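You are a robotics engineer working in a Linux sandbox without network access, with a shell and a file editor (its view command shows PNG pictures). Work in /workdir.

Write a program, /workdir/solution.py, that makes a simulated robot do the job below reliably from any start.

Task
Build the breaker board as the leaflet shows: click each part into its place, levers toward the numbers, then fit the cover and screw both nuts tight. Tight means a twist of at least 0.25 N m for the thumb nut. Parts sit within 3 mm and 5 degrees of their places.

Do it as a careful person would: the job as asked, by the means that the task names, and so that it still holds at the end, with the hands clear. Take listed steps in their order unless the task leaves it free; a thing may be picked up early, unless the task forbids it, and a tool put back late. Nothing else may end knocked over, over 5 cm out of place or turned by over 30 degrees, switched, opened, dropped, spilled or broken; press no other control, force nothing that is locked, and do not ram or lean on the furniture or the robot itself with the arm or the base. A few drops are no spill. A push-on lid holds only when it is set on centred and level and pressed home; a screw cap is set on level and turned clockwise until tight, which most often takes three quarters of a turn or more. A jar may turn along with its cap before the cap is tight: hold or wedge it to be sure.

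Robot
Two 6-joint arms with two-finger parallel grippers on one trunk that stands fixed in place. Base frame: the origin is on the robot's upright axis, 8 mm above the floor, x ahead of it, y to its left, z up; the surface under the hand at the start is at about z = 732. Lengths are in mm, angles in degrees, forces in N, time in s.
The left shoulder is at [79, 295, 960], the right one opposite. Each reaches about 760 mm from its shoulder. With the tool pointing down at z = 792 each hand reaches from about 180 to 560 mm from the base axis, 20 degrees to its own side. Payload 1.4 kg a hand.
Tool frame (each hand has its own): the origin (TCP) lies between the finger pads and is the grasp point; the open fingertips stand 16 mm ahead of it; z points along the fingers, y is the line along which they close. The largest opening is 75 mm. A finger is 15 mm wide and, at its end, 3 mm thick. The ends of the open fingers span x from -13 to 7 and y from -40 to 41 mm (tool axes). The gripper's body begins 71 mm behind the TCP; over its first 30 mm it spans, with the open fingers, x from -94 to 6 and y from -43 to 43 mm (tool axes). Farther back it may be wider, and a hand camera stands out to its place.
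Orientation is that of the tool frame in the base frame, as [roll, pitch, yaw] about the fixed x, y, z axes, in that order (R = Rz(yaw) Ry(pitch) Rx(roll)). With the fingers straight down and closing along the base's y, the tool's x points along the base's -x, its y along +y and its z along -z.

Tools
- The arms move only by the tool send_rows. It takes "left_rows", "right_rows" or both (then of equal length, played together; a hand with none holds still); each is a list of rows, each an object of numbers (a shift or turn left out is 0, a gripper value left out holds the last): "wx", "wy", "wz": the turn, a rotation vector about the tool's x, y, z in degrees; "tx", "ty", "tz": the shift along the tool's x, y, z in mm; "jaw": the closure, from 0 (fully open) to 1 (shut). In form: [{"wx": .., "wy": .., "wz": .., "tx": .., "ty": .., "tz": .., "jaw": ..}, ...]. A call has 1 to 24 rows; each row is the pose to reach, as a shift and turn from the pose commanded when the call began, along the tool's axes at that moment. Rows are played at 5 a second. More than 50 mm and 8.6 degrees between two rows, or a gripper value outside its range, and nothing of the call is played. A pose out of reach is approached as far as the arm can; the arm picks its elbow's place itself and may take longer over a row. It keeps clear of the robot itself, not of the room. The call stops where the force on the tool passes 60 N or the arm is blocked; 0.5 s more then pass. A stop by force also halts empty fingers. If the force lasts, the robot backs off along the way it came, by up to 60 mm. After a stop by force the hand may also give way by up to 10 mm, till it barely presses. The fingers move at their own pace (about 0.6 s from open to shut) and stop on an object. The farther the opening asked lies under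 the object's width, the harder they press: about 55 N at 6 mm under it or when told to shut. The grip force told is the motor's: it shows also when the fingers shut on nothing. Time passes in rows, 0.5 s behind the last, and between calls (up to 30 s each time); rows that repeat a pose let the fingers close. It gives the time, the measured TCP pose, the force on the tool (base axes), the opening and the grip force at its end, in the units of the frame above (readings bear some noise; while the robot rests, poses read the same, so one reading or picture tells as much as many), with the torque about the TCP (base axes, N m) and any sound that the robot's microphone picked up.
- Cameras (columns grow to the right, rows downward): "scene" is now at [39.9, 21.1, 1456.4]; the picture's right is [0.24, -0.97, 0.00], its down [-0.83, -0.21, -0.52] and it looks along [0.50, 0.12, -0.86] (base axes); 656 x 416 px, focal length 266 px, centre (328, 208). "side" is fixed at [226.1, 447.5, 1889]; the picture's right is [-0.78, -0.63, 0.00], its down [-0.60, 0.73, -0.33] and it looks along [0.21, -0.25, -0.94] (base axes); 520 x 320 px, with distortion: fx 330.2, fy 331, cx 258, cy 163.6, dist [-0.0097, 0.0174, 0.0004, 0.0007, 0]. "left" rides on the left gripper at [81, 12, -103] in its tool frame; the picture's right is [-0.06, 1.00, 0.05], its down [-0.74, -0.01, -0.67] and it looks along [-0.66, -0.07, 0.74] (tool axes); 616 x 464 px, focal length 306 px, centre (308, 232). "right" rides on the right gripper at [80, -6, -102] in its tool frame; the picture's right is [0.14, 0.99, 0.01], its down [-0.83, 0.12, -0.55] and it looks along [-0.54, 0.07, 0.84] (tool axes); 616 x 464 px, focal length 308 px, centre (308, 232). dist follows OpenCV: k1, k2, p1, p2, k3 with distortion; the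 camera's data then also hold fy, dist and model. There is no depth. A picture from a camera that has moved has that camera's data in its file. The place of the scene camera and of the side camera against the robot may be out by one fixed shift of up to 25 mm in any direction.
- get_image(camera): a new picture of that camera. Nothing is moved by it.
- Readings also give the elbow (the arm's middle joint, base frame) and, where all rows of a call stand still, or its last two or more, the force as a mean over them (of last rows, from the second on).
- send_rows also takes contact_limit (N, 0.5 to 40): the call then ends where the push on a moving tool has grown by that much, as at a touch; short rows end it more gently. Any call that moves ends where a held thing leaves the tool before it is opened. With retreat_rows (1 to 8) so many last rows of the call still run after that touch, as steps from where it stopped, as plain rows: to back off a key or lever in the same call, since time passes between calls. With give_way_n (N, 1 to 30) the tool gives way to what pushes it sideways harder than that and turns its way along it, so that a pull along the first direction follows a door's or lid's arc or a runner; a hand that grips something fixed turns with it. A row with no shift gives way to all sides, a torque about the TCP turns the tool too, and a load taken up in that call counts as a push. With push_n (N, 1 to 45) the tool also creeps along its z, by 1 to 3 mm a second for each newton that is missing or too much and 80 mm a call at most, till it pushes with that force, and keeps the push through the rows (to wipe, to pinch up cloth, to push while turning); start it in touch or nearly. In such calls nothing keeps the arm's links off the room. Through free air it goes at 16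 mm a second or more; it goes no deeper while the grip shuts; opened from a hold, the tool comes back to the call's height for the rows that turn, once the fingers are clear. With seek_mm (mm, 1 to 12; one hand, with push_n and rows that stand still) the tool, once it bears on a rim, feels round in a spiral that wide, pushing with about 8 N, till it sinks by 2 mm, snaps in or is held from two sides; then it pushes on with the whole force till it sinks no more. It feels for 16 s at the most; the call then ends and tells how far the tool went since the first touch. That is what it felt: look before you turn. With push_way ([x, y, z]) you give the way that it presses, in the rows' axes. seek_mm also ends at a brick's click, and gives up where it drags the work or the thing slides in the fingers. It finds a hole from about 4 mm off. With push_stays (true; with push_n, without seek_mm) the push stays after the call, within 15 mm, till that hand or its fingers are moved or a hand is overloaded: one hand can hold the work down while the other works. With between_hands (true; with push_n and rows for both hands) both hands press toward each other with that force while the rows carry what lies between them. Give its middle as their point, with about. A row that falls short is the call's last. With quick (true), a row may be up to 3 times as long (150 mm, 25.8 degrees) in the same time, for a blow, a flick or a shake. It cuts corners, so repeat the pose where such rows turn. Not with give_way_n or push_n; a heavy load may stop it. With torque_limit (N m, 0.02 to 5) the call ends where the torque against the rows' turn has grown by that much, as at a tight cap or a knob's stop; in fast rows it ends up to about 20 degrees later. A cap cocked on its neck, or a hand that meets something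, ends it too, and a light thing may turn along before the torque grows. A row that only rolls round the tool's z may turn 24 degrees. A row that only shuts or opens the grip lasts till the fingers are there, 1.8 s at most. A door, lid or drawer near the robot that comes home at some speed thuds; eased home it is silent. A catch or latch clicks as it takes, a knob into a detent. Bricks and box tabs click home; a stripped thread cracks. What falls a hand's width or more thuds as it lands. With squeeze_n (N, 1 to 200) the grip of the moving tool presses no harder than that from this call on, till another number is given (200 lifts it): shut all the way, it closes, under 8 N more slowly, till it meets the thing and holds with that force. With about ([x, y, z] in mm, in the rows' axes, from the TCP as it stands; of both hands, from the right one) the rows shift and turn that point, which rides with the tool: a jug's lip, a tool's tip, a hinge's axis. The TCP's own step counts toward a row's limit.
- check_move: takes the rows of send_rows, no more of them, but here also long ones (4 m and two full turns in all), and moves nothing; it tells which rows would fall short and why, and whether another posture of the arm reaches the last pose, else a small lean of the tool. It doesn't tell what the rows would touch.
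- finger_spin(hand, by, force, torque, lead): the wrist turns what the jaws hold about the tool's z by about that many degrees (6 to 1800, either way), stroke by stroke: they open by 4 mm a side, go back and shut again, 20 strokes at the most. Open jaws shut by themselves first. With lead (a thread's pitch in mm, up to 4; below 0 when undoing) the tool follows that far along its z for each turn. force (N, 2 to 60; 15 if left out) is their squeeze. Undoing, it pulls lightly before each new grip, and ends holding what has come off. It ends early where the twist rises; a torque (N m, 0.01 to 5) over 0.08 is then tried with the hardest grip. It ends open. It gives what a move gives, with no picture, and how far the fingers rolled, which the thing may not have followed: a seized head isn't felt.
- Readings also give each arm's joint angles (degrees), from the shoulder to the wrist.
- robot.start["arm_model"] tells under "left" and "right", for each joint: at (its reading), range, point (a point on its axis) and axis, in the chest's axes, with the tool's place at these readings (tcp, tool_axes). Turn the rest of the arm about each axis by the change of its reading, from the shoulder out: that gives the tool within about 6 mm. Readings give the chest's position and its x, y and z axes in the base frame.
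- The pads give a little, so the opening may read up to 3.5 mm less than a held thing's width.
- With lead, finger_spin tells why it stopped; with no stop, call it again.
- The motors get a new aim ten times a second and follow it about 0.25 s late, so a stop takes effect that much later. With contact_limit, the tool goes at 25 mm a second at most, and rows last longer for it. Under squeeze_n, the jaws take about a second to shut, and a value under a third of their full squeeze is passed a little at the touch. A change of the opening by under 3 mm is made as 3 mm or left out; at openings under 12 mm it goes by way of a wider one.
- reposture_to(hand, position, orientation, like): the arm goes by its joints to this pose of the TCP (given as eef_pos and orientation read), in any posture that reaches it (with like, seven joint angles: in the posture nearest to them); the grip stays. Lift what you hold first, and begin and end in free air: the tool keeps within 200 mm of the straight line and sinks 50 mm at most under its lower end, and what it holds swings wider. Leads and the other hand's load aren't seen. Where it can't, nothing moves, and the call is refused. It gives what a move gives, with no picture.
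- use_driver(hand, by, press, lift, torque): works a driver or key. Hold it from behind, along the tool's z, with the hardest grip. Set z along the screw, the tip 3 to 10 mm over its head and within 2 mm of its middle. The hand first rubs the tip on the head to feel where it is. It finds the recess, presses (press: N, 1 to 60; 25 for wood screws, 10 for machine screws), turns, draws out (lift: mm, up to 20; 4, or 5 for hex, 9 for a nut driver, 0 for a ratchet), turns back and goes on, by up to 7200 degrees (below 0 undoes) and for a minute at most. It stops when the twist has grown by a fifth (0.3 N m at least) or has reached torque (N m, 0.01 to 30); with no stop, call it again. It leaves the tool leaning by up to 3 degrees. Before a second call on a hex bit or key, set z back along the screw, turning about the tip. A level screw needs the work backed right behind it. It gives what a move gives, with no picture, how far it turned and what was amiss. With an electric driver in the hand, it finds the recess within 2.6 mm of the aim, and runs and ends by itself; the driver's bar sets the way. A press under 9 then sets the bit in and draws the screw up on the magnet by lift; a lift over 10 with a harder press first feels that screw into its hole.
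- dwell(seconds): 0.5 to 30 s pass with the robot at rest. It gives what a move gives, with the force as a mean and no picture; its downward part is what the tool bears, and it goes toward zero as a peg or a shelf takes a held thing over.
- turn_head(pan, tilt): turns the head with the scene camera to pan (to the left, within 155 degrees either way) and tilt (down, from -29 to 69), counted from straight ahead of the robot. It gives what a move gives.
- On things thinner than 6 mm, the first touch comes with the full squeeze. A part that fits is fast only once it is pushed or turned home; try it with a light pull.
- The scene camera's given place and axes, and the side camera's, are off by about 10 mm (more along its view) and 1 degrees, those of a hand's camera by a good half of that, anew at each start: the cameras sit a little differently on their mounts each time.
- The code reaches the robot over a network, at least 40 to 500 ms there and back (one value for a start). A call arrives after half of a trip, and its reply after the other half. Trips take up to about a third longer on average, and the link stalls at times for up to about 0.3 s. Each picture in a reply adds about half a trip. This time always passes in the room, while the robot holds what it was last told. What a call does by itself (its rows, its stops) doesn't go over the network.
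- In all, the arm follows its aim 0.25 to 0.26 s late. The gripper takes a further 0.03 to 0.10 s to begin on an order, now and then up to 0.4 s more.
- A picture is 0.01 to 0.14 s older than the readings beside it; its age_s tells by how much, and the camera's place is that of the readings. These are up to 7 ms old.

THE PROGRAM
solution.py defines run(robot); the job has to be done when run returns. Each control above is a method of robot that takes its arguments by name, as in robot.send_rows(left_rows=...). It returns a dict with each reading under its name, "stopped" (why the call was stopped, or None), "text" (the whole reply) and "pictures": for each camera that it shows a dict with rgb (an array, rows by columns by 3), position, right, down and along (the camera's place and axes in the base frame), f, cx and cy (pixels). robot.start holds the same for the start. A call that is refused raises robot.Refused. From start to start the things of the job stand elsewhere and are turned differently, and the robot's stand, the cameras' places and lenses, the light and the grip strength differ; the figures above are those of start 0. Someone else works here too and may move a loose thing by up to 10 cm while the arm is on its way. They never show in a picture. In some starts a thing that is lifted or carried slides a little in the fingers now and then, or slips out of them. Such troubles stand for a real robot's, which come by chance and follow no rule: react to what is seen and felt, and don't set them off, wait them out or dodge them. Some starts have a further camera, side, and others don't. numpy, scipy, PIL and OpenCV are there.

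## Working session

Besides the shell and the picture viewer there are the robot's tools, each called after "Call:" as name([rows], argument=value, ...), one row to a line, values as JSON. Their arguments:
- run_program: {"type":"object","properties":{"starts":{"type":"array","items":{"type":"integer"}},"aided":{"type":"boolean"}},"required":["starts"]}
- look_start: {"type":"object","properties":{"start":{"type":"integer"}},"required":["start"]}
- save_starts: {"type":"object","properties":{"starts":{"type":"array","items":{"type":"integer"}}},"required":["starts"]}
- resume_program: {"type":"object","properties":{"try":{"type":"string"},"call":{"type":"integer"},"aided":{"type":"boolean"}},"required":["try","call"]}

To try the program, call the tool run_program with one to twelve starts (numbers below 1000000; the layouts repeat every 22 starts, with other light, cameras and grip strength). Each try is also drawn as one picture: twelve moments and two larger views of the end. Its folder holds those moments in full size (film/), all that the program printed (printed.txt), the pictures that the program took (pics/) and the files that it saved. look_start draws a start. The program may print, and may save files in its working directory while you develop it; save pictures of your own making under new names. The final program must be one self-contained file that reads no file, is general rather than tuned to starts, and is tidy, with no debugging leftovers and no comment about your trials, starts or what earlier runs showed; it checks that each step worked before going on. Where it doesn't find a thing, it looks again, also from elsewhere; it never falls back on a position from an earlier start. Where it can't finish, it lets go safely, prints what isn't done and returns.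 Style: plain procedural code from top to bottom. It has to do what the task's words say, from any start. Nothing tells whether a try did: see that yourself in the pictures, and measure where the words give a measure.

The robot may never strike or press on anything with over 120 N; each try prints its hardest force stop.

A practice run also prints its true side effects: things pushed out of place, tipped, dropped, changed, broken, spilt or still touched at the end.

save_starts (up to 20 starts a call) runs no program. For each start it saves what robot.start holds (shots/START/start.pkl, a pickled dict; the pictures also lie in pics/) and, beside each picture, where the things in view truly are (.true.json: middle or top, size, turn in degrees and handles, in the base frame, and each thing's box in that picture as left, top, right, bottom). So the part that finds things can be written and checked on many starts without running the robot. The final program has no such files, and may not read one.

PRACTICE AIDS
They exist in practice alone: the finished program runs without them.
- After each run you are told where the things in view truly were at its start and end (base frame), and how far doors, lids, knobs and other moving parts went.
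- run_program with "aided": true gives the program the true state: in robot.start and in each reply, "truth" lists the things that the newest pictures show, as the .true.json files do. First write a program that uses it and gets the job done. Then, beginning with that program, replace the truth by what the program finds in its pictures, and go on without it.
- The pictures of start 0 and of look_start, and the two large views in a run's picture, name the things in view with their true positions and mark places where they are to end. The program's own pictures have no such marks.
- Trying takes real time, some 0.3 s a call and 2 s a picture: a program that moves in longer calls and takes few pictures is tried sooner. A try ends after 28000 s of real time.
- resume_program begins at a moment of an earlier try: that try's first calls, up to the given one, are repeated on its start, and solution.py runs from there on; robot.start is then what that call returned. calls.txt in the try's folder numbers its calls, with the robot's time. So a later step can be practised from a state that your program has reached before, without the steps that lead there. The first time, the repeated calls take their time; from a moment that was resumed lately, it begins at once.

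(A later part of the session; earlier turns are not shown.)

```bash
cd /workdir && cat src/10_geometry.py src/20_shapes.py src/25_parts.py
```

```text
"""Builds the breaker board: bars, modules, cover and thumb nuts, in the leaflet's order.

Lengths are in mm and angles in degrees. A pose is a 4 x 4 matrix; a twist is a small
change of a pose in its own axes (three shifts, three turns).
"""
from types import SimpleNamespace as Record

import cv2
import numpy as np
from scipy.spatial.distance import cdist
from scipy.spatial.transform import Rotation

S = Record()
HANDS = ('left', 'right')
OTHER = {'left': 'right', 'right': 'left'}
SIDE = {'left': 1, 'right': -1}


# ---------------------------------------------------------------- poses

def turn(vector):
    return cv2.Rodrigues(np.radians(np.asarray(vector, float)))[0]


def pose(place=(0, 0, 0), axes=np.eye(3)):
    T = np.eye(4)
    T[:3, :3], T[:3, 3] = axes, place
    return T


def shift(x, y, z):
    return pose((x, y, z))


def rot(axis, angle):
    """Turn about x, y or z (0, 1, 2); an array of angles gives an array of poses."""
    angle = np.radians(angle)
    i, j = (axis + 1) % 3, (axis + 2) % 3
    T = np.zeros(np.shape(angle) + (4, 4))
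    T[..., axis, axis] = T[..., 3, 3] = 1
    T[..., i, i] = T[..., j, j] = np.cos(angle)
    T[..., j, i] = np.sin(angle)
    T[..., i, j] = -T[..., j, i]
    return T


def inv(T):
    return np.linalg.inv(T)


def nudge(change):
    return pose(change[:3], turn(change[3:6]))


def twist(T):
    return np.r_[T[:3, 3], Rotation.from_matrix(T[:3, :3]).as_rotvec(degrees=True)]


def carry(T, points):
    return points @ np.swapaxes(T[..., :3, :3], -1, -2) + (T[..., None, :3, 3] if T.ndim > 2 else T[:3, 3])


def adjoint(T):
    """Takes a twist in the frame T into the frame that T is given in."""
    A = np.zeros((6, 6))
    A[:3, :3] = A[3:, 3:] = T[:3, :3]
    A[:3, 3:] = np.radians(np.cross(T[:3, 3], T[:3, :3].T).T)
    return A


def between(A, B, part):
    return pose(A[:3, 3] + part * (B[:3, 3] - A[:3, 3]), A[:3, :3] @ turn(part * twist(inv(A) @ B)[3:]))


def size(v):
    return np.linalg.norm(v, axis=-1)


def unit(v):
    return v / (size(v)[..., None] + 1e-12)


def ramp(x, zero, one):
    return np.clip((x - zero) / (one - zero), 0, 1)


def wrap(angle):
    return (angle + 180) % 360 - 180


def bearing(v):
    return np.degrees(np.arctan2(v[..., 1], v[..., 0]))


def corners(low, high):
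    return np.array([[x, y, z] for x in (low[0], high[0]) for y in (low[1], high[1]) for z in (low[2], high[2])], float)


# ---------------------------------------------------------------- arms

UPPER_ARM, FOREARM, WRIST, TOOL = 264.0, (245.0, 60.0), 74.0, (44.0, 0.0, 166.3)
FLANGE = rot(1, 90)
JOINT_AXES = (2, 1, 1, 1, 2, 0)
MASSES = ((1, 1.5, (0, 0, 132)), (2, 1.0, (122, 0, 55)), (3, 0.47, (50, 0, 50)), (4, 0.4, (0, 0, 0)), (5, 0.75, (70, 0, 0)))
SHOULDER = {hand: np.array([60.0, 300.0 * SIDE[hand], 960.0]) for hand in HANDS}


def links(hand, q):
    """Frames of the six joints and of the tool; q is swing, shoulder, elbow, pitch, yaw, roll."""
    q = np.asarray(q, float)
    steps = ((SHOULDER[hand], 2), ((20, 0, 0), 1), ((0, 0, UPPER_ARM), 1),
             ((FOREARM[0], 0, FOREARM[1]), 1), ((WRIST, 0, 0), 2), ((0, 0, 0), 0))
    T, frames = np.eye(4), []
    for i, (place, axis) in enumerate(steps):
        T = T @ pose(place) @ rot(axis, q[..., i])
        frames.append(T)
    return frames + [T @ (FLANGE @ pose(TOOL))]


def forward(hand, q):
    return links(hand, q)[-1]


def inverse(hand, T):
    """Joint angles for tool poses; the arm is stretched where they are out of reach."""
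    wrist = T[..., :3, 3] - T[..., :3, :3] @ np.array(TOOL) - SHOULDER[hand]
    swing = bearing(wrist)
    A = rot(2, -swing) @ T @ FLANGE.T
    pitch = np.arctan2(-A[..., 2, 0], A[..., 0, 0])
    x = size(wrist[..., :2]) - 20 - WRIST * np.cos(pitch)
    z = wrist[..., 2] + WRIST * np.sin(pitch)
    span, fore = np.hypot(x, z), np.hypot(*FOREARM)
    span = np.clip(span, 30, UPPER_ARM + fore - 0.01)
    shoulder = np.arctan2(x, z) - np.arccos((span ** 2 + UPPER_ARM ** 2 - fore ** 2) / (2 * span * UPPER_ARM))
    elbow = np.arccos((span ** 2 - UPPER_ARM ** 2 - fore ** 2) / (2 * UPPER_ARM * fore)) - np.arctan2(*FOREARM)
    rest = [shoulder, elbow, pitch - shoulder - elbow, np.arcsin(np.clip(A[..., 1, 0], -1, 1)),
            np.arctan2(-A[..., 1, 2], A[..., 1, 1])]
    return np.stack([swing] + [np.degrees(angle) for angle in rest], -1)


def jacobian(hand, q):
    """The tool's twist for one degree of each joint."""
    frames = links(hand, q)
    back = inv(frames[-1])
    return np.stack([adjoint(back @ frames[i])[:, 3 + axis] for i, axis in enumerate(JOINT_AXES)], 1)


def weight_torques(hand, q):
    """About what the arm's own weight puts on each joint, in N m."""
    frames, torques = links(hand, q), np.zeros(6)
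    for link, mass, centre in MASSES:
        place = carry(frames[link], np.array(centre))
        for i, axis in enumerate(JOINT_AXES[:link + 1]):
            lever = place - frames[i][:3, 3]
            torques[i] += 0.00981 * mass * (lever[0] * frames[i][1, axis] - lever[1] * frames[i][0, axis])
    return torques


def tool_down(place, heading=0.0, tilt=0.0):
    """A tool pose with the fingers down, then tilted toward the heading."""
    return pose(place) @ rot(2, heading) @ rot(1, 180 - tilt)


# ---------------------------------------------------------------- shapes

PAINTS = ('table', 'grey', 'white', 'slate', 'steel', 'black', 'brass', 'brass top', 'hole',
          'red', 'orange', 'yellow', 'green', 'blue', 'purple')
ROUND = -1


def solid_edges(index, low, high, bevel, spacing):
    """Rows of: place, direction, the two faces' normals, rounding and solid, along each edge."""
    rows, axes = [], np.eye(3)
    flat = high[2] - low[2] < 0.3
    if bevel == ROUND:
        middle, radius = (low + high) / 2, (high[0] - low[0]) / 2
        for angle in np.linspace(0, 2 * np.pi, 24 if radius > 8 else 12 if radius > 3 else 6, endpoint=False):
            out = np.array([np.cos(angle), np.sin(angle), 0])
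            for z, up in ((high[2], 1), (low[2], -1))[:1 if flat else 2]:
                rows.append(np.r_[middle[:2] + radius * out[:2], z, np.cross(axes[2], out), out, up * axes[2], 0, index])
        for z in np.arange(low[2] + 2, high[2] - 1, 2.5):
            for way in (1, -1):
                rows.append(np.r_[middle[:2], z, way * axes[2], np.zeros(6), radius, index])
        return rows
    for k in range(3):
        i, j = (k + 1) % 3, (k + 2) % 3
        length = high[k] - low[k] - (0, 2, 1)[k] * bevel
        count = 0 if length < 2.9 else int(np.ceil(min(length / spacing, 7.1 * np.sqrt(length) / spacing) - 0.013))
        for a, b in ((-1, -1), (-1, 1), (1, -1), (1, 1)):
            if flat and (a * axes[i] + b * axes[j])[2] < 0:
                continue
            radius = bevel if k == 0 and b > 0 else 0
            for n in range(count):
                place = np.zeros(3)
                place[k] = low[k] + (k == 1) * bevel + length * (n + 0.5) / count
                place[i] = high[i] - radius if a > 0 else low[i] + radius
                place[j] = high[j] - radius if b > 0 else low[j] + radius
                rows.append(np.r_[place, axes[k], a * axes[i], b * axes[j], radius, index])
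    return rows


def make_shape(solids, spacing=3.0):
    """A solid is (paint, x0, x1, y0, y1, z0, z1, r): a box whose top edges along x are rounded by r,
    or an upright cylinder where r is ROUND."""
    numbers = np.array([solid[1:] for solid in solids], float)
    ends = np.sort(numbers[:, :6].reshape(-1, 3, 2))
    low, high, bevel = ends[..., 0], ends[..., 1], numbers[:, 6]
    edges = np.array([row for i in range(len(solids)) for row in solid_edges(i, low[i], high[i], bevel[i], spacing)])
    hulls = [edges[(edges[:, 13] == i) & (edges[:, 12] == 0), :3] if bevel[i] == ROUND else corners(low[i], high[i])
             for i in range(len(solids))]
    least, most = np.minimum(low.min(0), 0), high.max(0)
    return Record(low=low, high=high, round=np.flatnonzero(bevel == ROUND), edges=edges, hulls=hulls,
                  paint=np.array([PAINTS.index(solid[0]) for solid in solids]),
                  box=corners(least, most), middle=(least + most) / 2)


def cast(shape, eye, rays):
    """First hits of rays in the shape's frame: distance in ray lengths, solid (-1: none) and face."""
    rays = np.where(np.abs(rays) < 1e-9, 1e-9, rays)
    near, far = [], []
    for k in range(3):
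        a = (shape.low[:, k] - eye[k]) / rays[:, k, None]
        b = (shape.high[:, k] - eye[k]) / rays[:, k, None]
        near.append(np.minimum(a, b))
        far.append(np.maximum(a, b))
    for i in shape.round:
        start = eye[:2] - (shape.low[i, :2] + shape.high[i, :2]) / 2
        a, b = (rays[:, :2] ** 2).sum(1), rays[:, :2] @ start
        root = b * b - a * (start @ start - (shape.high[i, 0] - shape.low[i, 0]) ** 2 / 4)
        root = np.sign(root) * np.sqrt(np.abs(root))
        near[0][:, i] = near[1][:, i] = (-b - root) / a
        far[0][:, i] = far[1][:, i] = (-b + root) / a
    enter = np.maximum(np.maximum(near[0], near[1]), near[2])
    enter[(enter > np.minimum(np.minimum(far[0], far[1]), far[2])) | (enter < 0)] = 1e6
    solid, each = enter.argmin(1), np.arange(len(rays))
    distance = enter[each, solid]
    return distance, np.where(distance < 1e6, solid, -1), np.argmax([n[each, solid] for n in near], 0)


# ---------------------------------------------------------------- the kit, at its usual size

RAIL_Y, PLATE_TOP, STUD_X, SOCKET_X, SOCKET_Y, COVER_TOP = -12.0, 7.8, 136.0, 60.0, 50.0, 49.7
NOSE_TOP, BAR_TOP, STUD_TOP, NUT_TOP = 64.3, 27.9, 71.0, 15.0
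MODULES = {'main switch': ('red', 18.7), 'earth leakage unit': ('yellow', 18.7), 'surge arrester': ('purple', 8.8),
           'stove breaker': ('orange', 8.8), 'geyser breaker': ('green', 8.8), 'plug breaker': ('blue', 8.8),
           'light breaker': ('white', 8.8), 'blanking module': ('black', 8.8)}
BARS = {'neutral bar': 'blue', 'earth bar': 'green'}


def plate_solids():
    top = PLATE_TOP - 0.2
    solids = [('slate', -150, 150, -75, 75, 2, top, 0), ('white', -120.2, 120.2, -65.6, -54.4, top, top + 0.1, 0),
              ('steel', -126.2, 126.2, RAIL_Y - 17.4, RAIL_Y + 17.4, top, 15.2, 1.6)]
    for k in (-1, 1):
        solids += [('black', x - 0.5, x + 0.5, RAIL_Y + 22 * k, RAIL_Y + 38 * k, top, 18.7, 0)
                   for x in (-120, -80, *range(-40, 121, 20))]
        solids += [('black', -140, 140, 67.9 * k, 71.2 * k, top, 9.5, 0), ('black', -140, 140, 67.8 * k, 68.4 * k, 9.5, 13.4, 0)]
        solids += [('steel', k * STUD_X - r, k * STUD_X + r, RAIL_Y - r, RAIL_Y + r, low, high, ROUND)
                   for r, low, high in ((5.5, top, 54.6), (2.1, 54.6, STUD_TOP))]
        x, y = k * SOCKET_X, SOCKET_Y
        for j in (-1, 1):
            for out, low, high in ((0, top, 11.1), (2.25, 11.1, 13.4)):
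                solids += [('black', x - 35.5 - out, x + 35.5 + out, y + j * (6.45 + out), y + j * 9.3, low, high, 0),
                           ('black', x + j * (35.5 + out), x + j * 38.3, y - 9.3, y + 9.3, low, high, 0)]
    return solids


def module_solids(paint, w):
    solids = [('grey', -w, w, -40, 40, 6.2, 44, 0), ('grey', -w, w, -40, -18, 0, 6.2, 0), ('grey', -w, w, 18, 40, 0, 6.2, 0),
              (paint, -w - 0.15, w + 0.15, -22.5, 22.5, 44, NOSE_TOP, 3.4)]
    if paint != 'black':
        solids += [('black' if paint == 'white' else paint, 3.3 - w, w - 3.3, -13.8, -8.1, NOSE_TOP, 73, 1),
                   ('black', 2 - w, w - 2, -15, -3, NOSE_TOP, NOSE_TOP + 0.1, 0),
                   ('white', 0.5 - w, w - 0.5, 6.8, 15.3, NOSE_TOP, NOSE_TOP + 0.1, 0)]
    return solids


def cover_solids():
    top, under, near, far = COVER_TOP, COVER_TOP - 2.7, RAIL_Y - 23.6, RAIL_Y + 23.6
    solids = [('white', -150, 150, far, 75, under, top, 0), ('white', -150, 150, -75, near, under, top, 0),
              ('white', -44, 44, 30.5, 43.2, top, 68, 1.5)]
    for k in (-1, 1):
        solids += [('white', 120.9 * k, 150 * k, near, far, under, top, 0), ('white', -150, 150, 72 * k, 75 * k, 0, under, 0),
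                   ('white', 147 * k, 150 * k, -72, 72, 0, under, 0),
                   ('black', k * STUD_X - 3.7, k * STUD_X + 3.7, RAIL_Y - 3.7, RAIL_Y + 3.7, top, top + 0.1, ROUND)]
    for paint, first, last in (('red', 1, 2), ('yellow', 3, 4), ('purple', 5, 5), ('orange', 6, 6), ('green', 7, 7),
                               ('blue', 8, 8), ('blue', 9, 9), ('black', 12, 12)):
        solids.append((paint, 20 * first - 139.2, 20 * last - 120.8, -44.2, -40, top, top + 0.1, 0))
    return solids


def make_shapes():
    shapes = {kind: make_shape(module_solids(*look)) for kind, look in MODULES.items()}
    for kind, paint in BARS.items():
        shapes[kind] = make_shape([(paint, -35, 35, -5.7, 5.7, 0, 19.8, 0), ('brass', -32.1, 32.1, -3.6, 3.6, 19.8, BAR_TOP, 0)]
                                  + [('steel', x - 2.6, x + 2.6, -2.6, 2.6, 28.5, 28.6, ROUND) for x in range(-25, 26, 10)], 2.5)
    shapes['plate'], shapes['cover'] = make_shape(plate_solids(), 5.0), make_shape(cover_solids(), 4.0)
    shapes['nut'] = make_shape([(paint, -r, r, -r, r, low, high, ROUND) for paint, r, low, high in (
        ('brass', 13.2, 0.4, 13.4), ('brass top', 11.6, 14.8, 14.9), ('hole', 3.3, 14.9, NUT_TOP))])
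    return shapes


def finger_shape(gap):
    """The open fingers' outline as the hand's own camera sees it."""
    lines = (((7, 2.9, 16), (7, 7.7, -10.9), (0, 1, 0), 10), ((7, 7.7, -10.9), (7, 15.6, -30), (0, 1, 0), 14),
             ((7, 0.05, 16), (-5.8, 0.05, 16), (0, -1, 1), 4), ((-5.8, 0.05, 16), (-36.8, 1.35, -20), (0, -1, 0), 16),
             ((7, 0.05, 16), (7, 2.9, 16), (0, 0, 1), 3))
    rows = []
    for mirror in ([1, 1, 1], [1, -1, 1]):
        for a, b, out, count in lines:
            a, b = ((np.array(end) + [0, gap / 2, 0]) * mirror for end in (a, b))
            rows += [np.r_[a + (b - a) * (i + 1) / (count + 1), unit(b - a), 0, 0, 0, np.multiply(out, mirror), 0, 0]
                     for i in range(count)]
    return Record(edges=np.array(rows), low=None, paint=[PAINTS.index('black'), 0])


def gripper_hulls(gap):
    """Convex pieces that cover the fingers and the gripper's body."""
    tip = [(x, y, z) for z, back, thick in ((16, -6, 3), (-11, -30, 8)) for x in (back, 7) for y in (0, thick)]
    middle = [(x, y, z) for z, back, thick in ((-11, -30, 8), (-37, -64, 19)) for x in (back, 7) for y in (0, thick)]
    root = [(x, y, z) for z, back, thick in ((-37, -64, 19), (-46, -96, 26), (-70, -96, 30)) for x in (back, 8) for y in (-1, thick)]
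    return [(np.array(piece) + [0, gap / 2, 0]) * [1, k, 1] for piece in (tip, middle, root) for k in (-1, 1)] + [
        corners((-96, -50, -90), (9, 50, -53))]
```

```bash
cd /workdir && cat src/30_vision.py src/40_estimate.py
```

```text
# ---------------------------------------------------------------- pictures

def told_pose(picture):
    axes = np.c_[picture['right'], picture['down'], picture['along']]
    return pose(picture['position'], Rotation.from_matrix(axes).as_matrix())


def make_view(picture, white):
    """A picture with its colour cast taken out, and the camera's data."""
    rgb = cv2.GaussianBlur(picture['rgb'].astype(np.float32), (0, 0), 0.6)
    burnt = ramp(rgb.min(2, keepdims=True), 205, 245)
    rgb = (rgb / (white * (1 - burnt) + burnt)).astype(np.float32)
    hue, saturation, value = cv2.split(cv2.cvtColor(cv2.GaussianBlur(rgb, (0, 0), 0.6), cv2.COLOR_RGB2HSV))
    return Record(rgb=rgb, hue=hue, saturation=saturation * value / (value + 4), value=value, maps={},
                  told=told_pose(picture), f=picture['f'],
                  centre=np.array([picture['cx'], picture['cy']]) - 0.5, free=np.ones(value.shape, np.float32),
                  table=(30.0, 0.38, 110.0))


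def project(view, points):
    return view.f * points[..., :2] / np.maximum(points[..., 2:], 5) + view.centre


def sample(image, pixels):
    pixels = np.asarray(pixels, np.float32)
    grid = pixels if pixels.ndim == 3 else pixels[None]
    out = cv2.remap(image, np.ascontiguousarray(grid), None, cv2.INTER_LINEAR)
    return out if pixels.ndim == 3 else out[0]


def fill(image, pixels, value):
    hull = cv2.convexHull(np.round(np.clip(pixels, -4000, 4000) * 16).astype(np.int32))
    cv2.fillConvexPoly(image, hull, value, cv2.LINE_8, 4)


def learn_table(view, where):
    chosen = (where > 0) & (np.abs(wrap(view.hue - 32)) < 35) & (view.saturation > 0.12)
    if chosen.sum() > 500:
        hue, saturation, value = (layer[chosen][::7] for layer in (view.hue, view.saturation, view.value))
        view.table = (float(np.median(wrap(hue))), float(np.median(saturation)), float(np.median(value)))
    view.maps = {}


def likeness(view, paint):
    """How well each pixel fits a paint, from 0 to 1."""
    if paint in view.maps:
        return view.maps[paint]
    name, sat = PAINTS[paint], view.saturation
    table_hue, table_sat, table_value = view.table
    light = view.value / table_value

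    def tint(hue, width, pale, full):
        return ramp(np.abs(wrap(view.hue - hue)), width + 7, width) * ramp(sat, pale, full)

    strong = max(table_sat + 0.08, 0.46)
    plain = ramp(sat * ramp(np.abs(wrap(view.hue - table_hue)), 90, 40), 0.75 * table_sat, 0.35 * table_sat)
    plain = plain * ramp(sat, 0.40, 0.24)
    if name == 'table':
        out = tint(table_hue, 22, 0.35 * table_sat, 0.75 * table_sat) * ramp(sat, table_sat + 0.3, table_sat + 0.14)
    elif name == 'grey':
        out = plain * ramp(light, 0.42, 0.65)
    elif name == 'white':
        out = plain * ramp(light, 0.5, 1.35)
    elif name == 'slate':
        out = plain * ramp(light, 0.3, 0.6)
    elif name == 'steel':
        out = plain * ramp(light, 0.25, 0.5)
    elif name == 'black':
        out = ramp(light, 0.75, 0.4) * ramp(sat * light, 0.17, 0.08)
    elif name in ('brass', 'brass top'):
        out = tint(42, 24, 0.2, 0.35) * ramp(sat * view.hue - table_sat * table_hue, -9, 10)
    elif name == 'hole':
        out = ramp(view.value / (cv2.morphologyEx(view.value, cv2.MORPH_CLOSE, np.ones((21, 21))) + 1), 1.15, 0.6)
    else:
        out = tint(*{'red': (0, 15, strong, strong + 0.14), 'orange': (22, 8, strong, strong + 0.16),
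                     'yellow': (49, 11, strong, strong + 0.16), 'green': (132, 30, 0.22, 0.4),
                     'blue': (222, 17, 0.3, 0.48), 'purple': (272, 19, 0.24, 0.4)}[name])
    view.maps[paint] = out.astype(np.float32)
    return view.maps[paint]


def soft_likeness(view, paint, blur):
    if (paint, blur) not in view.maps:
        width = (2 * blur + 1,) * 2
        view.maps[paint, blur] = cv2.blur(cv2.blur(likeness(view, paint), width), width)
    return view.maps[paint, blur]


def facing_edges(shape, eye):
    """Edge points that the shape itself doesn't hide: rows, places, the way across and the paints on both sides."""
    E = shape.edges
    sight = unit(E[:, :3] - eye)
    first, second = (sight * E[:, 6:9]).sum(1) < 0, (sight * E[:, 9:12]).sum(1) < 0
    rows = np.flatnonzero(first | second | ~E[:, 6:9].any(1))
    E, sight, crease = E[rows], sight[rows], (first & second)[rows]
    outward = unit(E[:, 6:9] + E[:, 9:12])
    across = unit(np.cross(E[:, 3:6], sight))
    across *= np.where((across * outward).sum(1) < 0, -1, 1)[:, None]
    X = E[:, :3] + E[:, 12:13] * np.where(crease[:, None], outward, across)
    if shape.low is None:
        return rows, X, across, np.outer(shape.paint, np.ones(len(X), int))
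    aside = across * (0.2 + 0.45 * E[:, 12:13])
    depth, solid, face = (a.reshape(2, -1) for a in cast(shape, eye, np.r_[X - aside, X + aside] - eye))
    depth = (depth - 1) * size(X - eye)
    paint = np.where(solid < 0, 0, shape.paint[solid])
    slack = 1.5 + 1.5 * E[:, 12]
    keep = (solid == E[:, 13]).any(0) & (depth.min(0) > -slack) & (solid[0] >= 0)
    keep &= (paint[0] != paint[1]) | (face[0] != face[1]) | (np.abs(depth[0] - depth[1]) > 4 * slack)
    keep &= ~(crease & (solid[0] == solid[1]) & (E[:, 12] > 0.7)) & (paint != PAINTS.index('black')).any(0)
    return rows[keep], X[keep], across[keep], paint[:, keep]


def visible_edges(view, shape, T, others=(), masked=True):
    """The shape's edges that show at the pose T in the camera's frame; others may hide them."""
    rows, X, across, paint = facing_edges(shape, inv(T)[:3, 3] / S.scale)
    Y = carry(T, X * S.scale)
    pixel = project(view, Y)
    keep = (Y[:, 2] > 30) & (np.abs(pixel - view.centre) < view.centre - 3).all(1)
    if masked and keep.any():
        keep &= sample(view.free, pixel) > 0.99
    for other, place in others:
        if keep.any():
            back = inv(place)
            keep[keep] = cast(other, back[:3, 3] / S.scale, Y[keep] @ back[:3, :3].T / S.scale)[0] > 0.995
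    X, Y, pixel = X[keep] * S.scale, Y[keep], pixel[keep]
    normal = across[keep] @ T[:3, :3].T
    slope = across[keep] * (view.f / Y[:, 2] / size(normal[:, :2]))[:, None]
    return Record(rows=rows[keep], X=X, Y=Y, pixel=pixel, normal=unit(normal[:, :2]), paint=paint[:, keep],
                  J=np.c_[slope, np.radians(np.cross(X, slope))])


def edge_points(view, edges, reach):
    """For each edge, its three likeliest offsets in pixels and how much each counts."""
    steps = np.arange(-reach - 2, reach + 2.01, 0.5)
    grid = edges.pixel[:, None] + steps[:, None] * edges.normal[:, None]
    along = edges.normal[:, None, ::-1] * [1, -1]
    colour = sum(sample(view.rgb, grid + k * along) for k in (-1, 0, 1)) / 3
    rise = size(colour[:, 2:] - colour[:, :-2])
    fit = np.zeros((2,) + grid.shape[:2])
    for paint in np.unique(edges.paint):
        rows = (edges.paint == paint).any(0)
        values = sample(likeness(view, paint), grid[rows])
        for side in (0, 1):
            fit[side, edges.paint[side] == paint] = values[edges.paint[side, rows] == paint]
    outside = edges.paint[1] == 0
    fit[1, outside] = np.maximum(fit[1, outside], 1 - 0.7 * fit[0, outside])
    before, peak, after = rise[:, 2:-4], rise[:, 3:-3], rise[:, 4:-2]
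    value = colour.mean(2)
    contrast = peak / (value[:, 4:-4] + 25)
    worth = ramp(contrast, 0.015, 0.09) * (0.2 + 0.8 * fit[0, :, :-8]) * (0.2 + 0.8 * fit[1, :, 8:])
    shade = np.select([edges.paint == PAINTS.index('black'), edges.paint == PAINTS.index('white')], [-1, 1])
    wrong = (shade[1] - shade[0])[:, None] * (value[:, 5:-3] - value[:, 3:-5]) < 0
    worth *= np.where(wrong, np.where(outside[:, None], 0.6, 0.05), 1) * (peak >= before) * (peak > after)
    worth *= sample(view.free, grid[:, 4:-4]) > 0.99
    offset = steps[4:-4] + np.clip(0.25 * (before - after) / np.minimum(before - 2 * peak + after, -1e-6), -0.3, 0.3)
    best = np.argsort(-worth * (1 - 0.4 * np.abs(offset) / reach), 1)[:, :3]
    return np.take_along_axis(offset, best, 1), np.take_along_axis(worth, best, 1)


def rough_fit(view, shape, T, doubt, others=()):
    """Searches the poses that the doubt (a twist's covariance) allows for the best match of paints."""
    values, vectors = np.linalg.eigh(doubt)
    root = vectors * np.sqrt(np.maximum(values, 1e-12))
    tries = S.random.normal(size=(1200, 6)) * 1.25
    tries[0] = 0
    best, blur = np.zeros(6), None
    for _ in range(6):
        now = T @ nudge(root @ best)
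        edges = visible_edges(view, shape, now, others, masked=False)
        rows = np.flatnonzero(edges.paint[0] != edges.paint[1])
        if len(rows) < 8:
            break
        rows = S.random.permutation(rows)[:150]
        X, Y, normal, paints = edges.X[rows], edges.Y[rows], edges.normal[rows], edges.paint[:, rows]
        if blur is None:
            blur = min(np.median(size(edges.J @ root)) / 2.5, np.ptp(edges.pixel, axis=0).min() / 8, 7)
        width = int(max(1, round(blur)))
        moves = [project(view, carry(now @ nudge(0.01 * way), X)) - edges.pixel[rows] for way in root.T]
        pixel = (project(view, Y) + np.tensordot(tries - best, 100 * np.array(moves), 1)).astype(np.float32)
        gain = np.zeros(pixel.shape[:2], np.float32)
        for paint in np.unique(paints):
            use = (paints == paint).any(0)
            step = (normal[use] * (width + 0.7) * np.where(paints[0, use] == paint, -1, 1)[:, None]).astype(np.float32)
            image = soft_likeness(view, paint, width)
            gain[:, use] += sample(image, pixel[:, use] + step) - sample(image, pixel[:, use] - step)
        free = sample(view.free, pixel)
        score = (gain * free + 0.15 * (1 - free)).mean(1) - 0.004 * (tries ** 2).sum(1)
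        elite = tries[np.argsort(-score)[:25]]
        best = elite[0]
        spread = np.linalg.cholesky(np.cov(elite.T) + 1e-5 * np.eye(6))
        tries = elite[S.random.integers(0, 25, 400) ** 2 // 25] + 0.6 * S.random.normal(size=(400, 6)) @ spread.T
        tries[0] = best
        blur *= 0.65
    return T @ nudge(root @ best)


def fine_fit(view, shape, T, expected, doubt, others=()):
    """Draws the shape's edges onto the picture's. Gives the pose, what the edges tell and how many agree."""
    prior = inv(doubt + 1e-8 * np.eye(6))
    for reach, widths in ((5, (3.0, 2.2, 1.6, 1.2)), (3, (1.2, 0.9, 0.7, 0.7))):
        edges = visible_edges(view, shape, T, others)
        if len(edges.rows) < 10:
            return None
        offsets, worth = edge_points(view, edges, reach)
        each, step, off = np.arange(len(offsets)), np.zeros(6), twist(inv(expected) @ T)
        trust = 4 / (1 + len(each) / 60)
        for width in widths:
            miss = offsets - (edges.J @ step)[:, None]
            weights = worth / (1 + (miss / width) ** 2) ** 2
            choice = weights.argmax(1)
            weight, offset = weights[each, choice], offsets[each, choice]
            H, g = trust * (edges.J.T * weight) @ edges.J, trust * edges.J.T @ (weight * offset)
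            step = np.linalg.solve(H + prior, g - prior @ off)
        T = T @ nudge(step)
    miss = offset - edges.J @ step
    agree = ramp(worth[each, choice], 0.05, 0.4) * ramp(np.abs(miss), 1.6, 0.7)
    telling = np.where(edges.paint[0] != edges.paint[1], 1, 0.3)
    off = twist(inv(expected) @ T)
    return Record(T=T, scale=S.scale, H=H, g=g - H @ step, match=agree @ telling / telling.sum(), count=telling.sum(),
                  strain=off @ prior @ off, edges=edges, miss=miss, weight=weight)


def fit_shape(view, shape, T, doubt, others=(), good=0.7):
    """The best fit near the pose T in the camera's frame, or None where too little shows."""
    fits = [fine_fit(view, shape, T, T, doubt, others)]
    for _ in range(2):
        if fits[-1] is not None and fits[-1].match > good:
            break
        fits.append(fine_fit(view, shape, rough_fit(view, shape, T, doubt, others), T, doubt, others))
        good -= 0.1
    fits = [fit for fit in fits if fit is not None]
    return max(fits, key=lambda fit: fit.match * fit.count / (fit.count + 10) - 0.002 * fit.strain, default=None)


# ---------------------------------------------------------------- one joint estimate of arms, cameras and things
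# A frame is a pose together with the slopes of its twist against all unknowns.

DRIFT = np.array([1.2, 1.2, 1.2, 0.3, 0.3, 0.3])
FIT_FLOOR = np.diag([0.15, 0.15, 0.15, 0.06, 0.06, 0.06]) ** 2


def add_unknown(value, doubts):
    known = len(S.doubt)
    item = Record(value=value, first=value, doubts=np.array(doubts), at=np.arange(known, known + len(doubts)))
    S.doubt = np.pad(S.doubt, (0, len(doubts)))
    S.doubt[item.at, item.at] = np.square(doubts)
    S.unknowns.append(item)
    return item


def add_doubt(item, doubt):
    S.doubt[np.ix_(item.at, item.at)] += doubt


def fade(item, part):
    S.doubt[item.at] *= part
    S.doubt[:, item.at] *= part


def spread(T, doubts):
    """The covariance of independent doubts along the axes of the frame T."""
    root = adjoint(T) * doubts
    return root @ root.T


def chain(frame, T, item=None):
    slopes = adjoint(inv(T)) @ frame[1]
    if item is not None:
        slopes[:, item.at] += np.eye(6)
    return frame[0] @ T, slopes


def relative(first, second):
    T = inv(first[0]) @ second[0]
    return T, second[1] - adjoint(inv(T)) @ first[1]


def doubt_of(frame):
    return frame[1] @ S.doubt @ frame[1].T


def bend_terms(hand, q):
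    """How offsets and sag under the arm's weight add to the joints' readings."""
    return np.c_[np.eye(6), np.diag(weight_torques(hand, q) - [0, 7, 5, 0, 0, 0])[:, 1:5]]


def true_tool(hand, q):
    arm = S.arms[hand]
    return forward(hand, q + bend_terms(hand, q) @ arm.bend.value) @ arm.drift.value


def joints_for(hand, T):
    """The readings at which the tool truly has the pose T."""
    arm = S.arms[hand]
    q = inverse(hand, T @ inv(arm.drift.value))
    return q - bend_terms(hand, q - bend_terms(hand, q) @ arm.bend.value) @ arm.bend.value


def tool_of(hand):
    return true_tool(hand, S.arms[hand].q)


def frame_of(name):
    """The frame of the table, of a hand's tool or of a thing."""
    slopes = np.zeros((6, len(S.doubt)))
    if not isinstance(name, str):
        return chain(frame_of(name.parent), name.place.value, name.place)
    if name == 'table':
        slopes[2, S.table.at] = 1
        return shift(0, 0, table_z()), slopes
    arm = S.arms[name]
    slopes[:, arm.bend.at] = jacobian(name, arm.q) @ bend_terms(name, arm.q)
    slopes[:, arm.drift.at] = np.eye(6)
    return tool_of(name), slopes


def table_z():
    return float(S.table.value[0])


def pose_of(name):
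    if not isinstance(name, str):
        return pose_of(name.parent) @ name.place.value
    return shift(0, 0, table_z()) if name == 'table' else tool_of(name)


def middle_of(thing):
    return carry(pose_of(thing), thing.shape.middle * S.scale)


def seen_from(view, name):
    """A frame in the camera's; a kit that is larger than thought seems nearer."""
    mount = S.arms[view.hand].mount
    T, slopes = relative(chain(frame_of(view.hand), mount.value, mount), frame_of(name))
    if not isinstance(name, str):
        slopes[:3, S.size.at[0]] = -T[:3, 3] @ T[:3, :3] / S.scale
    return T, slopes


def camera_of(view):
    return true_tool(view.hand, view.q) @ S.arms[view.hand].mount.value


def amend(change):
    for item in S.unknowns:
        item.value = item.value @ nudge(change[item.at]) if item.value.ndim == 2 else item.value + change[item.at]
    S.scale = float(S.size.value[0])


def learn(slopes, weight, pull, floor=0.0):
    """A Kalman step for a measurement that is given by its weight matrix and its pull."""
    lever = S.doubt @ slopes.T
    gain = lever @ inv(np.eye(len(slopes)) + weight @ (slopes @ lever + floor))
    S.doubt -= gain @ weight @ lever.T
    S.doubt = (S.doubt + S.doubt.T) / 2
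    amend(gain @ pull)


def learn_fit(frame, fit, trust=1.0):
    learn(frame[1], trust * fit.H, trust * (fit.H @ twist(inv(frame[0]) @ fit.T) + fit.g), FIT_FLOOR)


def note_travel(arm, q):
    """What the arm's model misses changes as the arm moves."""
    way = size(q - arm.q)
    kept = np.exp(-way / 60 - 0.025 * min(way, 1))
    fade(arm.drift, kept)
    add_doubt(arm.drift, np.diag((1 - kept ** 2) * DRIFT ** 2))
    arm.drift.value = nudge(kept * twist(arm.drift.value))
    arm.q = q


def level_doubt(thing, T, along, turning, upward=0.05, tipping=0.05):
    """Doubt about a thing at the pose T that lies mostly in the level."""
    return spread(pose(thing.shape.middle * S.scale, T[:3, :3].T), [along, along, upward, tipping, tipping, turning])


def assign(thing, parent, T, doubt):
    """Starts a thing's estimate anew, at the pose T on its parent."""
    thing.parent, thing.place.value = parent, T
    fade(thing.place, 0)
    add_doubt(thing.place, doubt)


def add_thing(kind):
    thing = Record(number=len(S.things), kind=kind, shape=S.shapes[kind], parent=None, tried=0.0,
                   place=add_unknown(np.eye(4), np.ones(6)))
    S.things.append(thing)
    return thing


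def known_things():
    return [thing for thing in S.things if thing.parent is not None]


# ---------------------------------------------------------------- looking

def take_view(hand, picture=None):
    arm = S.arms[hand]
    picture = picture or S.robot.get_image(camera=hand)['pictures'][hand]
    body = np.median(picture['rgb'][-24:, 150:450].reshape(-1, 3), 0) + 1.0
    arm.casts.append(body / body.mean())
    view = make_view(picture, np.median(arm.casts[:12], 0))
    view.hand, view.q, view.fits = hand, arm.q, []
    mask_grippers(view)
    learn_table(view, view.free)
    return view


def mask_grippers(view):
    for hand in HANDS:
        T = inv(camera_of(view)) @ tool_of(hand)
        for hull in gripper_hulls(S.arms[hand].gap):
            points = carry(T, hull)
            if points[:, 2].min() > 5:
                fill(view.free, project(view, points), 0)
    margin = int(np.clip(5 + 8 * np.sqrt(S.doubt[(S.arms[view.hand].mount.at[0],) * 2]), 5, 35)) | 1
    view.free = cv2.erode(view.free, np.ones((margin, margin)))


def learn_mount(view):
    """Finds how the camera truly sits, by the hand's own open fingers."""
    bare = Record(**{**vars(view), 'free': np.ones_like(view.free)})
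    frame, shape = seen_from(view, view.hand), finger_shape(S.arms[view.hand].gap)
    shape.edges[:, :3] /= S.scale
    fit = fit_shape(bare, shape, frame[0], doubt_of(frame) + 4 * FIT_FLOOR, good=0.9)
    if fit is not None and fit.match > 0.7:
        view.fits.append((view.hand, fit))
        learn_fit(frame, fit, 0.5)


def in_sight(view, T, shape):
    points = carry(T, np.r_[shape.box, [shape.middle]] * S.scale)
    return ((points[:, 2] > 30) & (np.abs(project(view, points) - view.centre) < view.centre).all(1)).any()


def well_in_sight(view, thing):
    T = inv(camera_of(view)) @ pose_of(thing)
    shown = visible_edges(view, thing.shape, T, hiding(view, thing, T))
    return len(shown.rows) > 0.8 * len(facing_edges(thing.shape, inv(T)[:3, 3] / S.scale)[0])


def things_in_sight(view):
    back = inv(camera_of(view))
    placed = [(thing, back @ pose_of(thing)) for thing in known_things()]
    return [(thing, T) for thing, T in placed if thing.kind in ('plate', 'cover') or in_sight(view, T, thing.shape)]


def hiding(view, thing, T):
    """Shapes and poses of the other things that may stand before one at the pose T in the camera's frame."""
    def cone(shape, place):
        middle = carry(place, shape.middle * S.scale)
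        return unit(middle), np.arcsin(min(1, S.scale * size(shape.box[0] - shape.middle) / size(middle)))
    way, width = cone(thing.shape, T)
    cones = [(other.shape, place, *cone(other.shape, place)) for other, place in things_in_sight(view) if other is not thing]
    return [(shape, place) for shape, place, to, half in cones if np.arccos(min(1, to @ way)) < width + half]


def match_thing(view, thing):
    frame = seen_from(view, thing)
    return fit_shape(view, thing.shape, frame[0], 2 * doubt_of(frame) + 9 * FIT_FLOOR, hiding(view, thing, frame[0]))


def convincing(fit):
    return fit is not None and fit.count > 12 and fit.match > 0.43 + 2 / fit.count + 0.008 * fit.strain and fit.strain < 30


def track(view, thing):
    """Refines the estimate by a thing that is where it was thought to be; tells whether it is."""
    fit = match_thing(view, thing)
    found = convincing(fit)
    note_fit(view, thing, fit, found)  #DEV
    if found:
        learn_fit(seen_from(view, thing), fit, 0.4)
    return found


def look(hand, wanted=(), landmarks=2):
    """Takes a picture and refines the estimate by the wanted things and by a few more."""
    view = take_view(hand)
    near = sorted(things_in_sight(view), key=lambda item: size(item[1][:3, 3]) - 150 * (item[0].kind == 'plate'))
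    for thing, _ in near[:landmarks + 3]:
        if landmarks and thing.kind != 'nut' and thing.parent not in HANDS and thing not in wanted:
            landmarks -= track(view, thing)
    view.found = [thing for thing in wanted if track(view, thing)]
    return view
```

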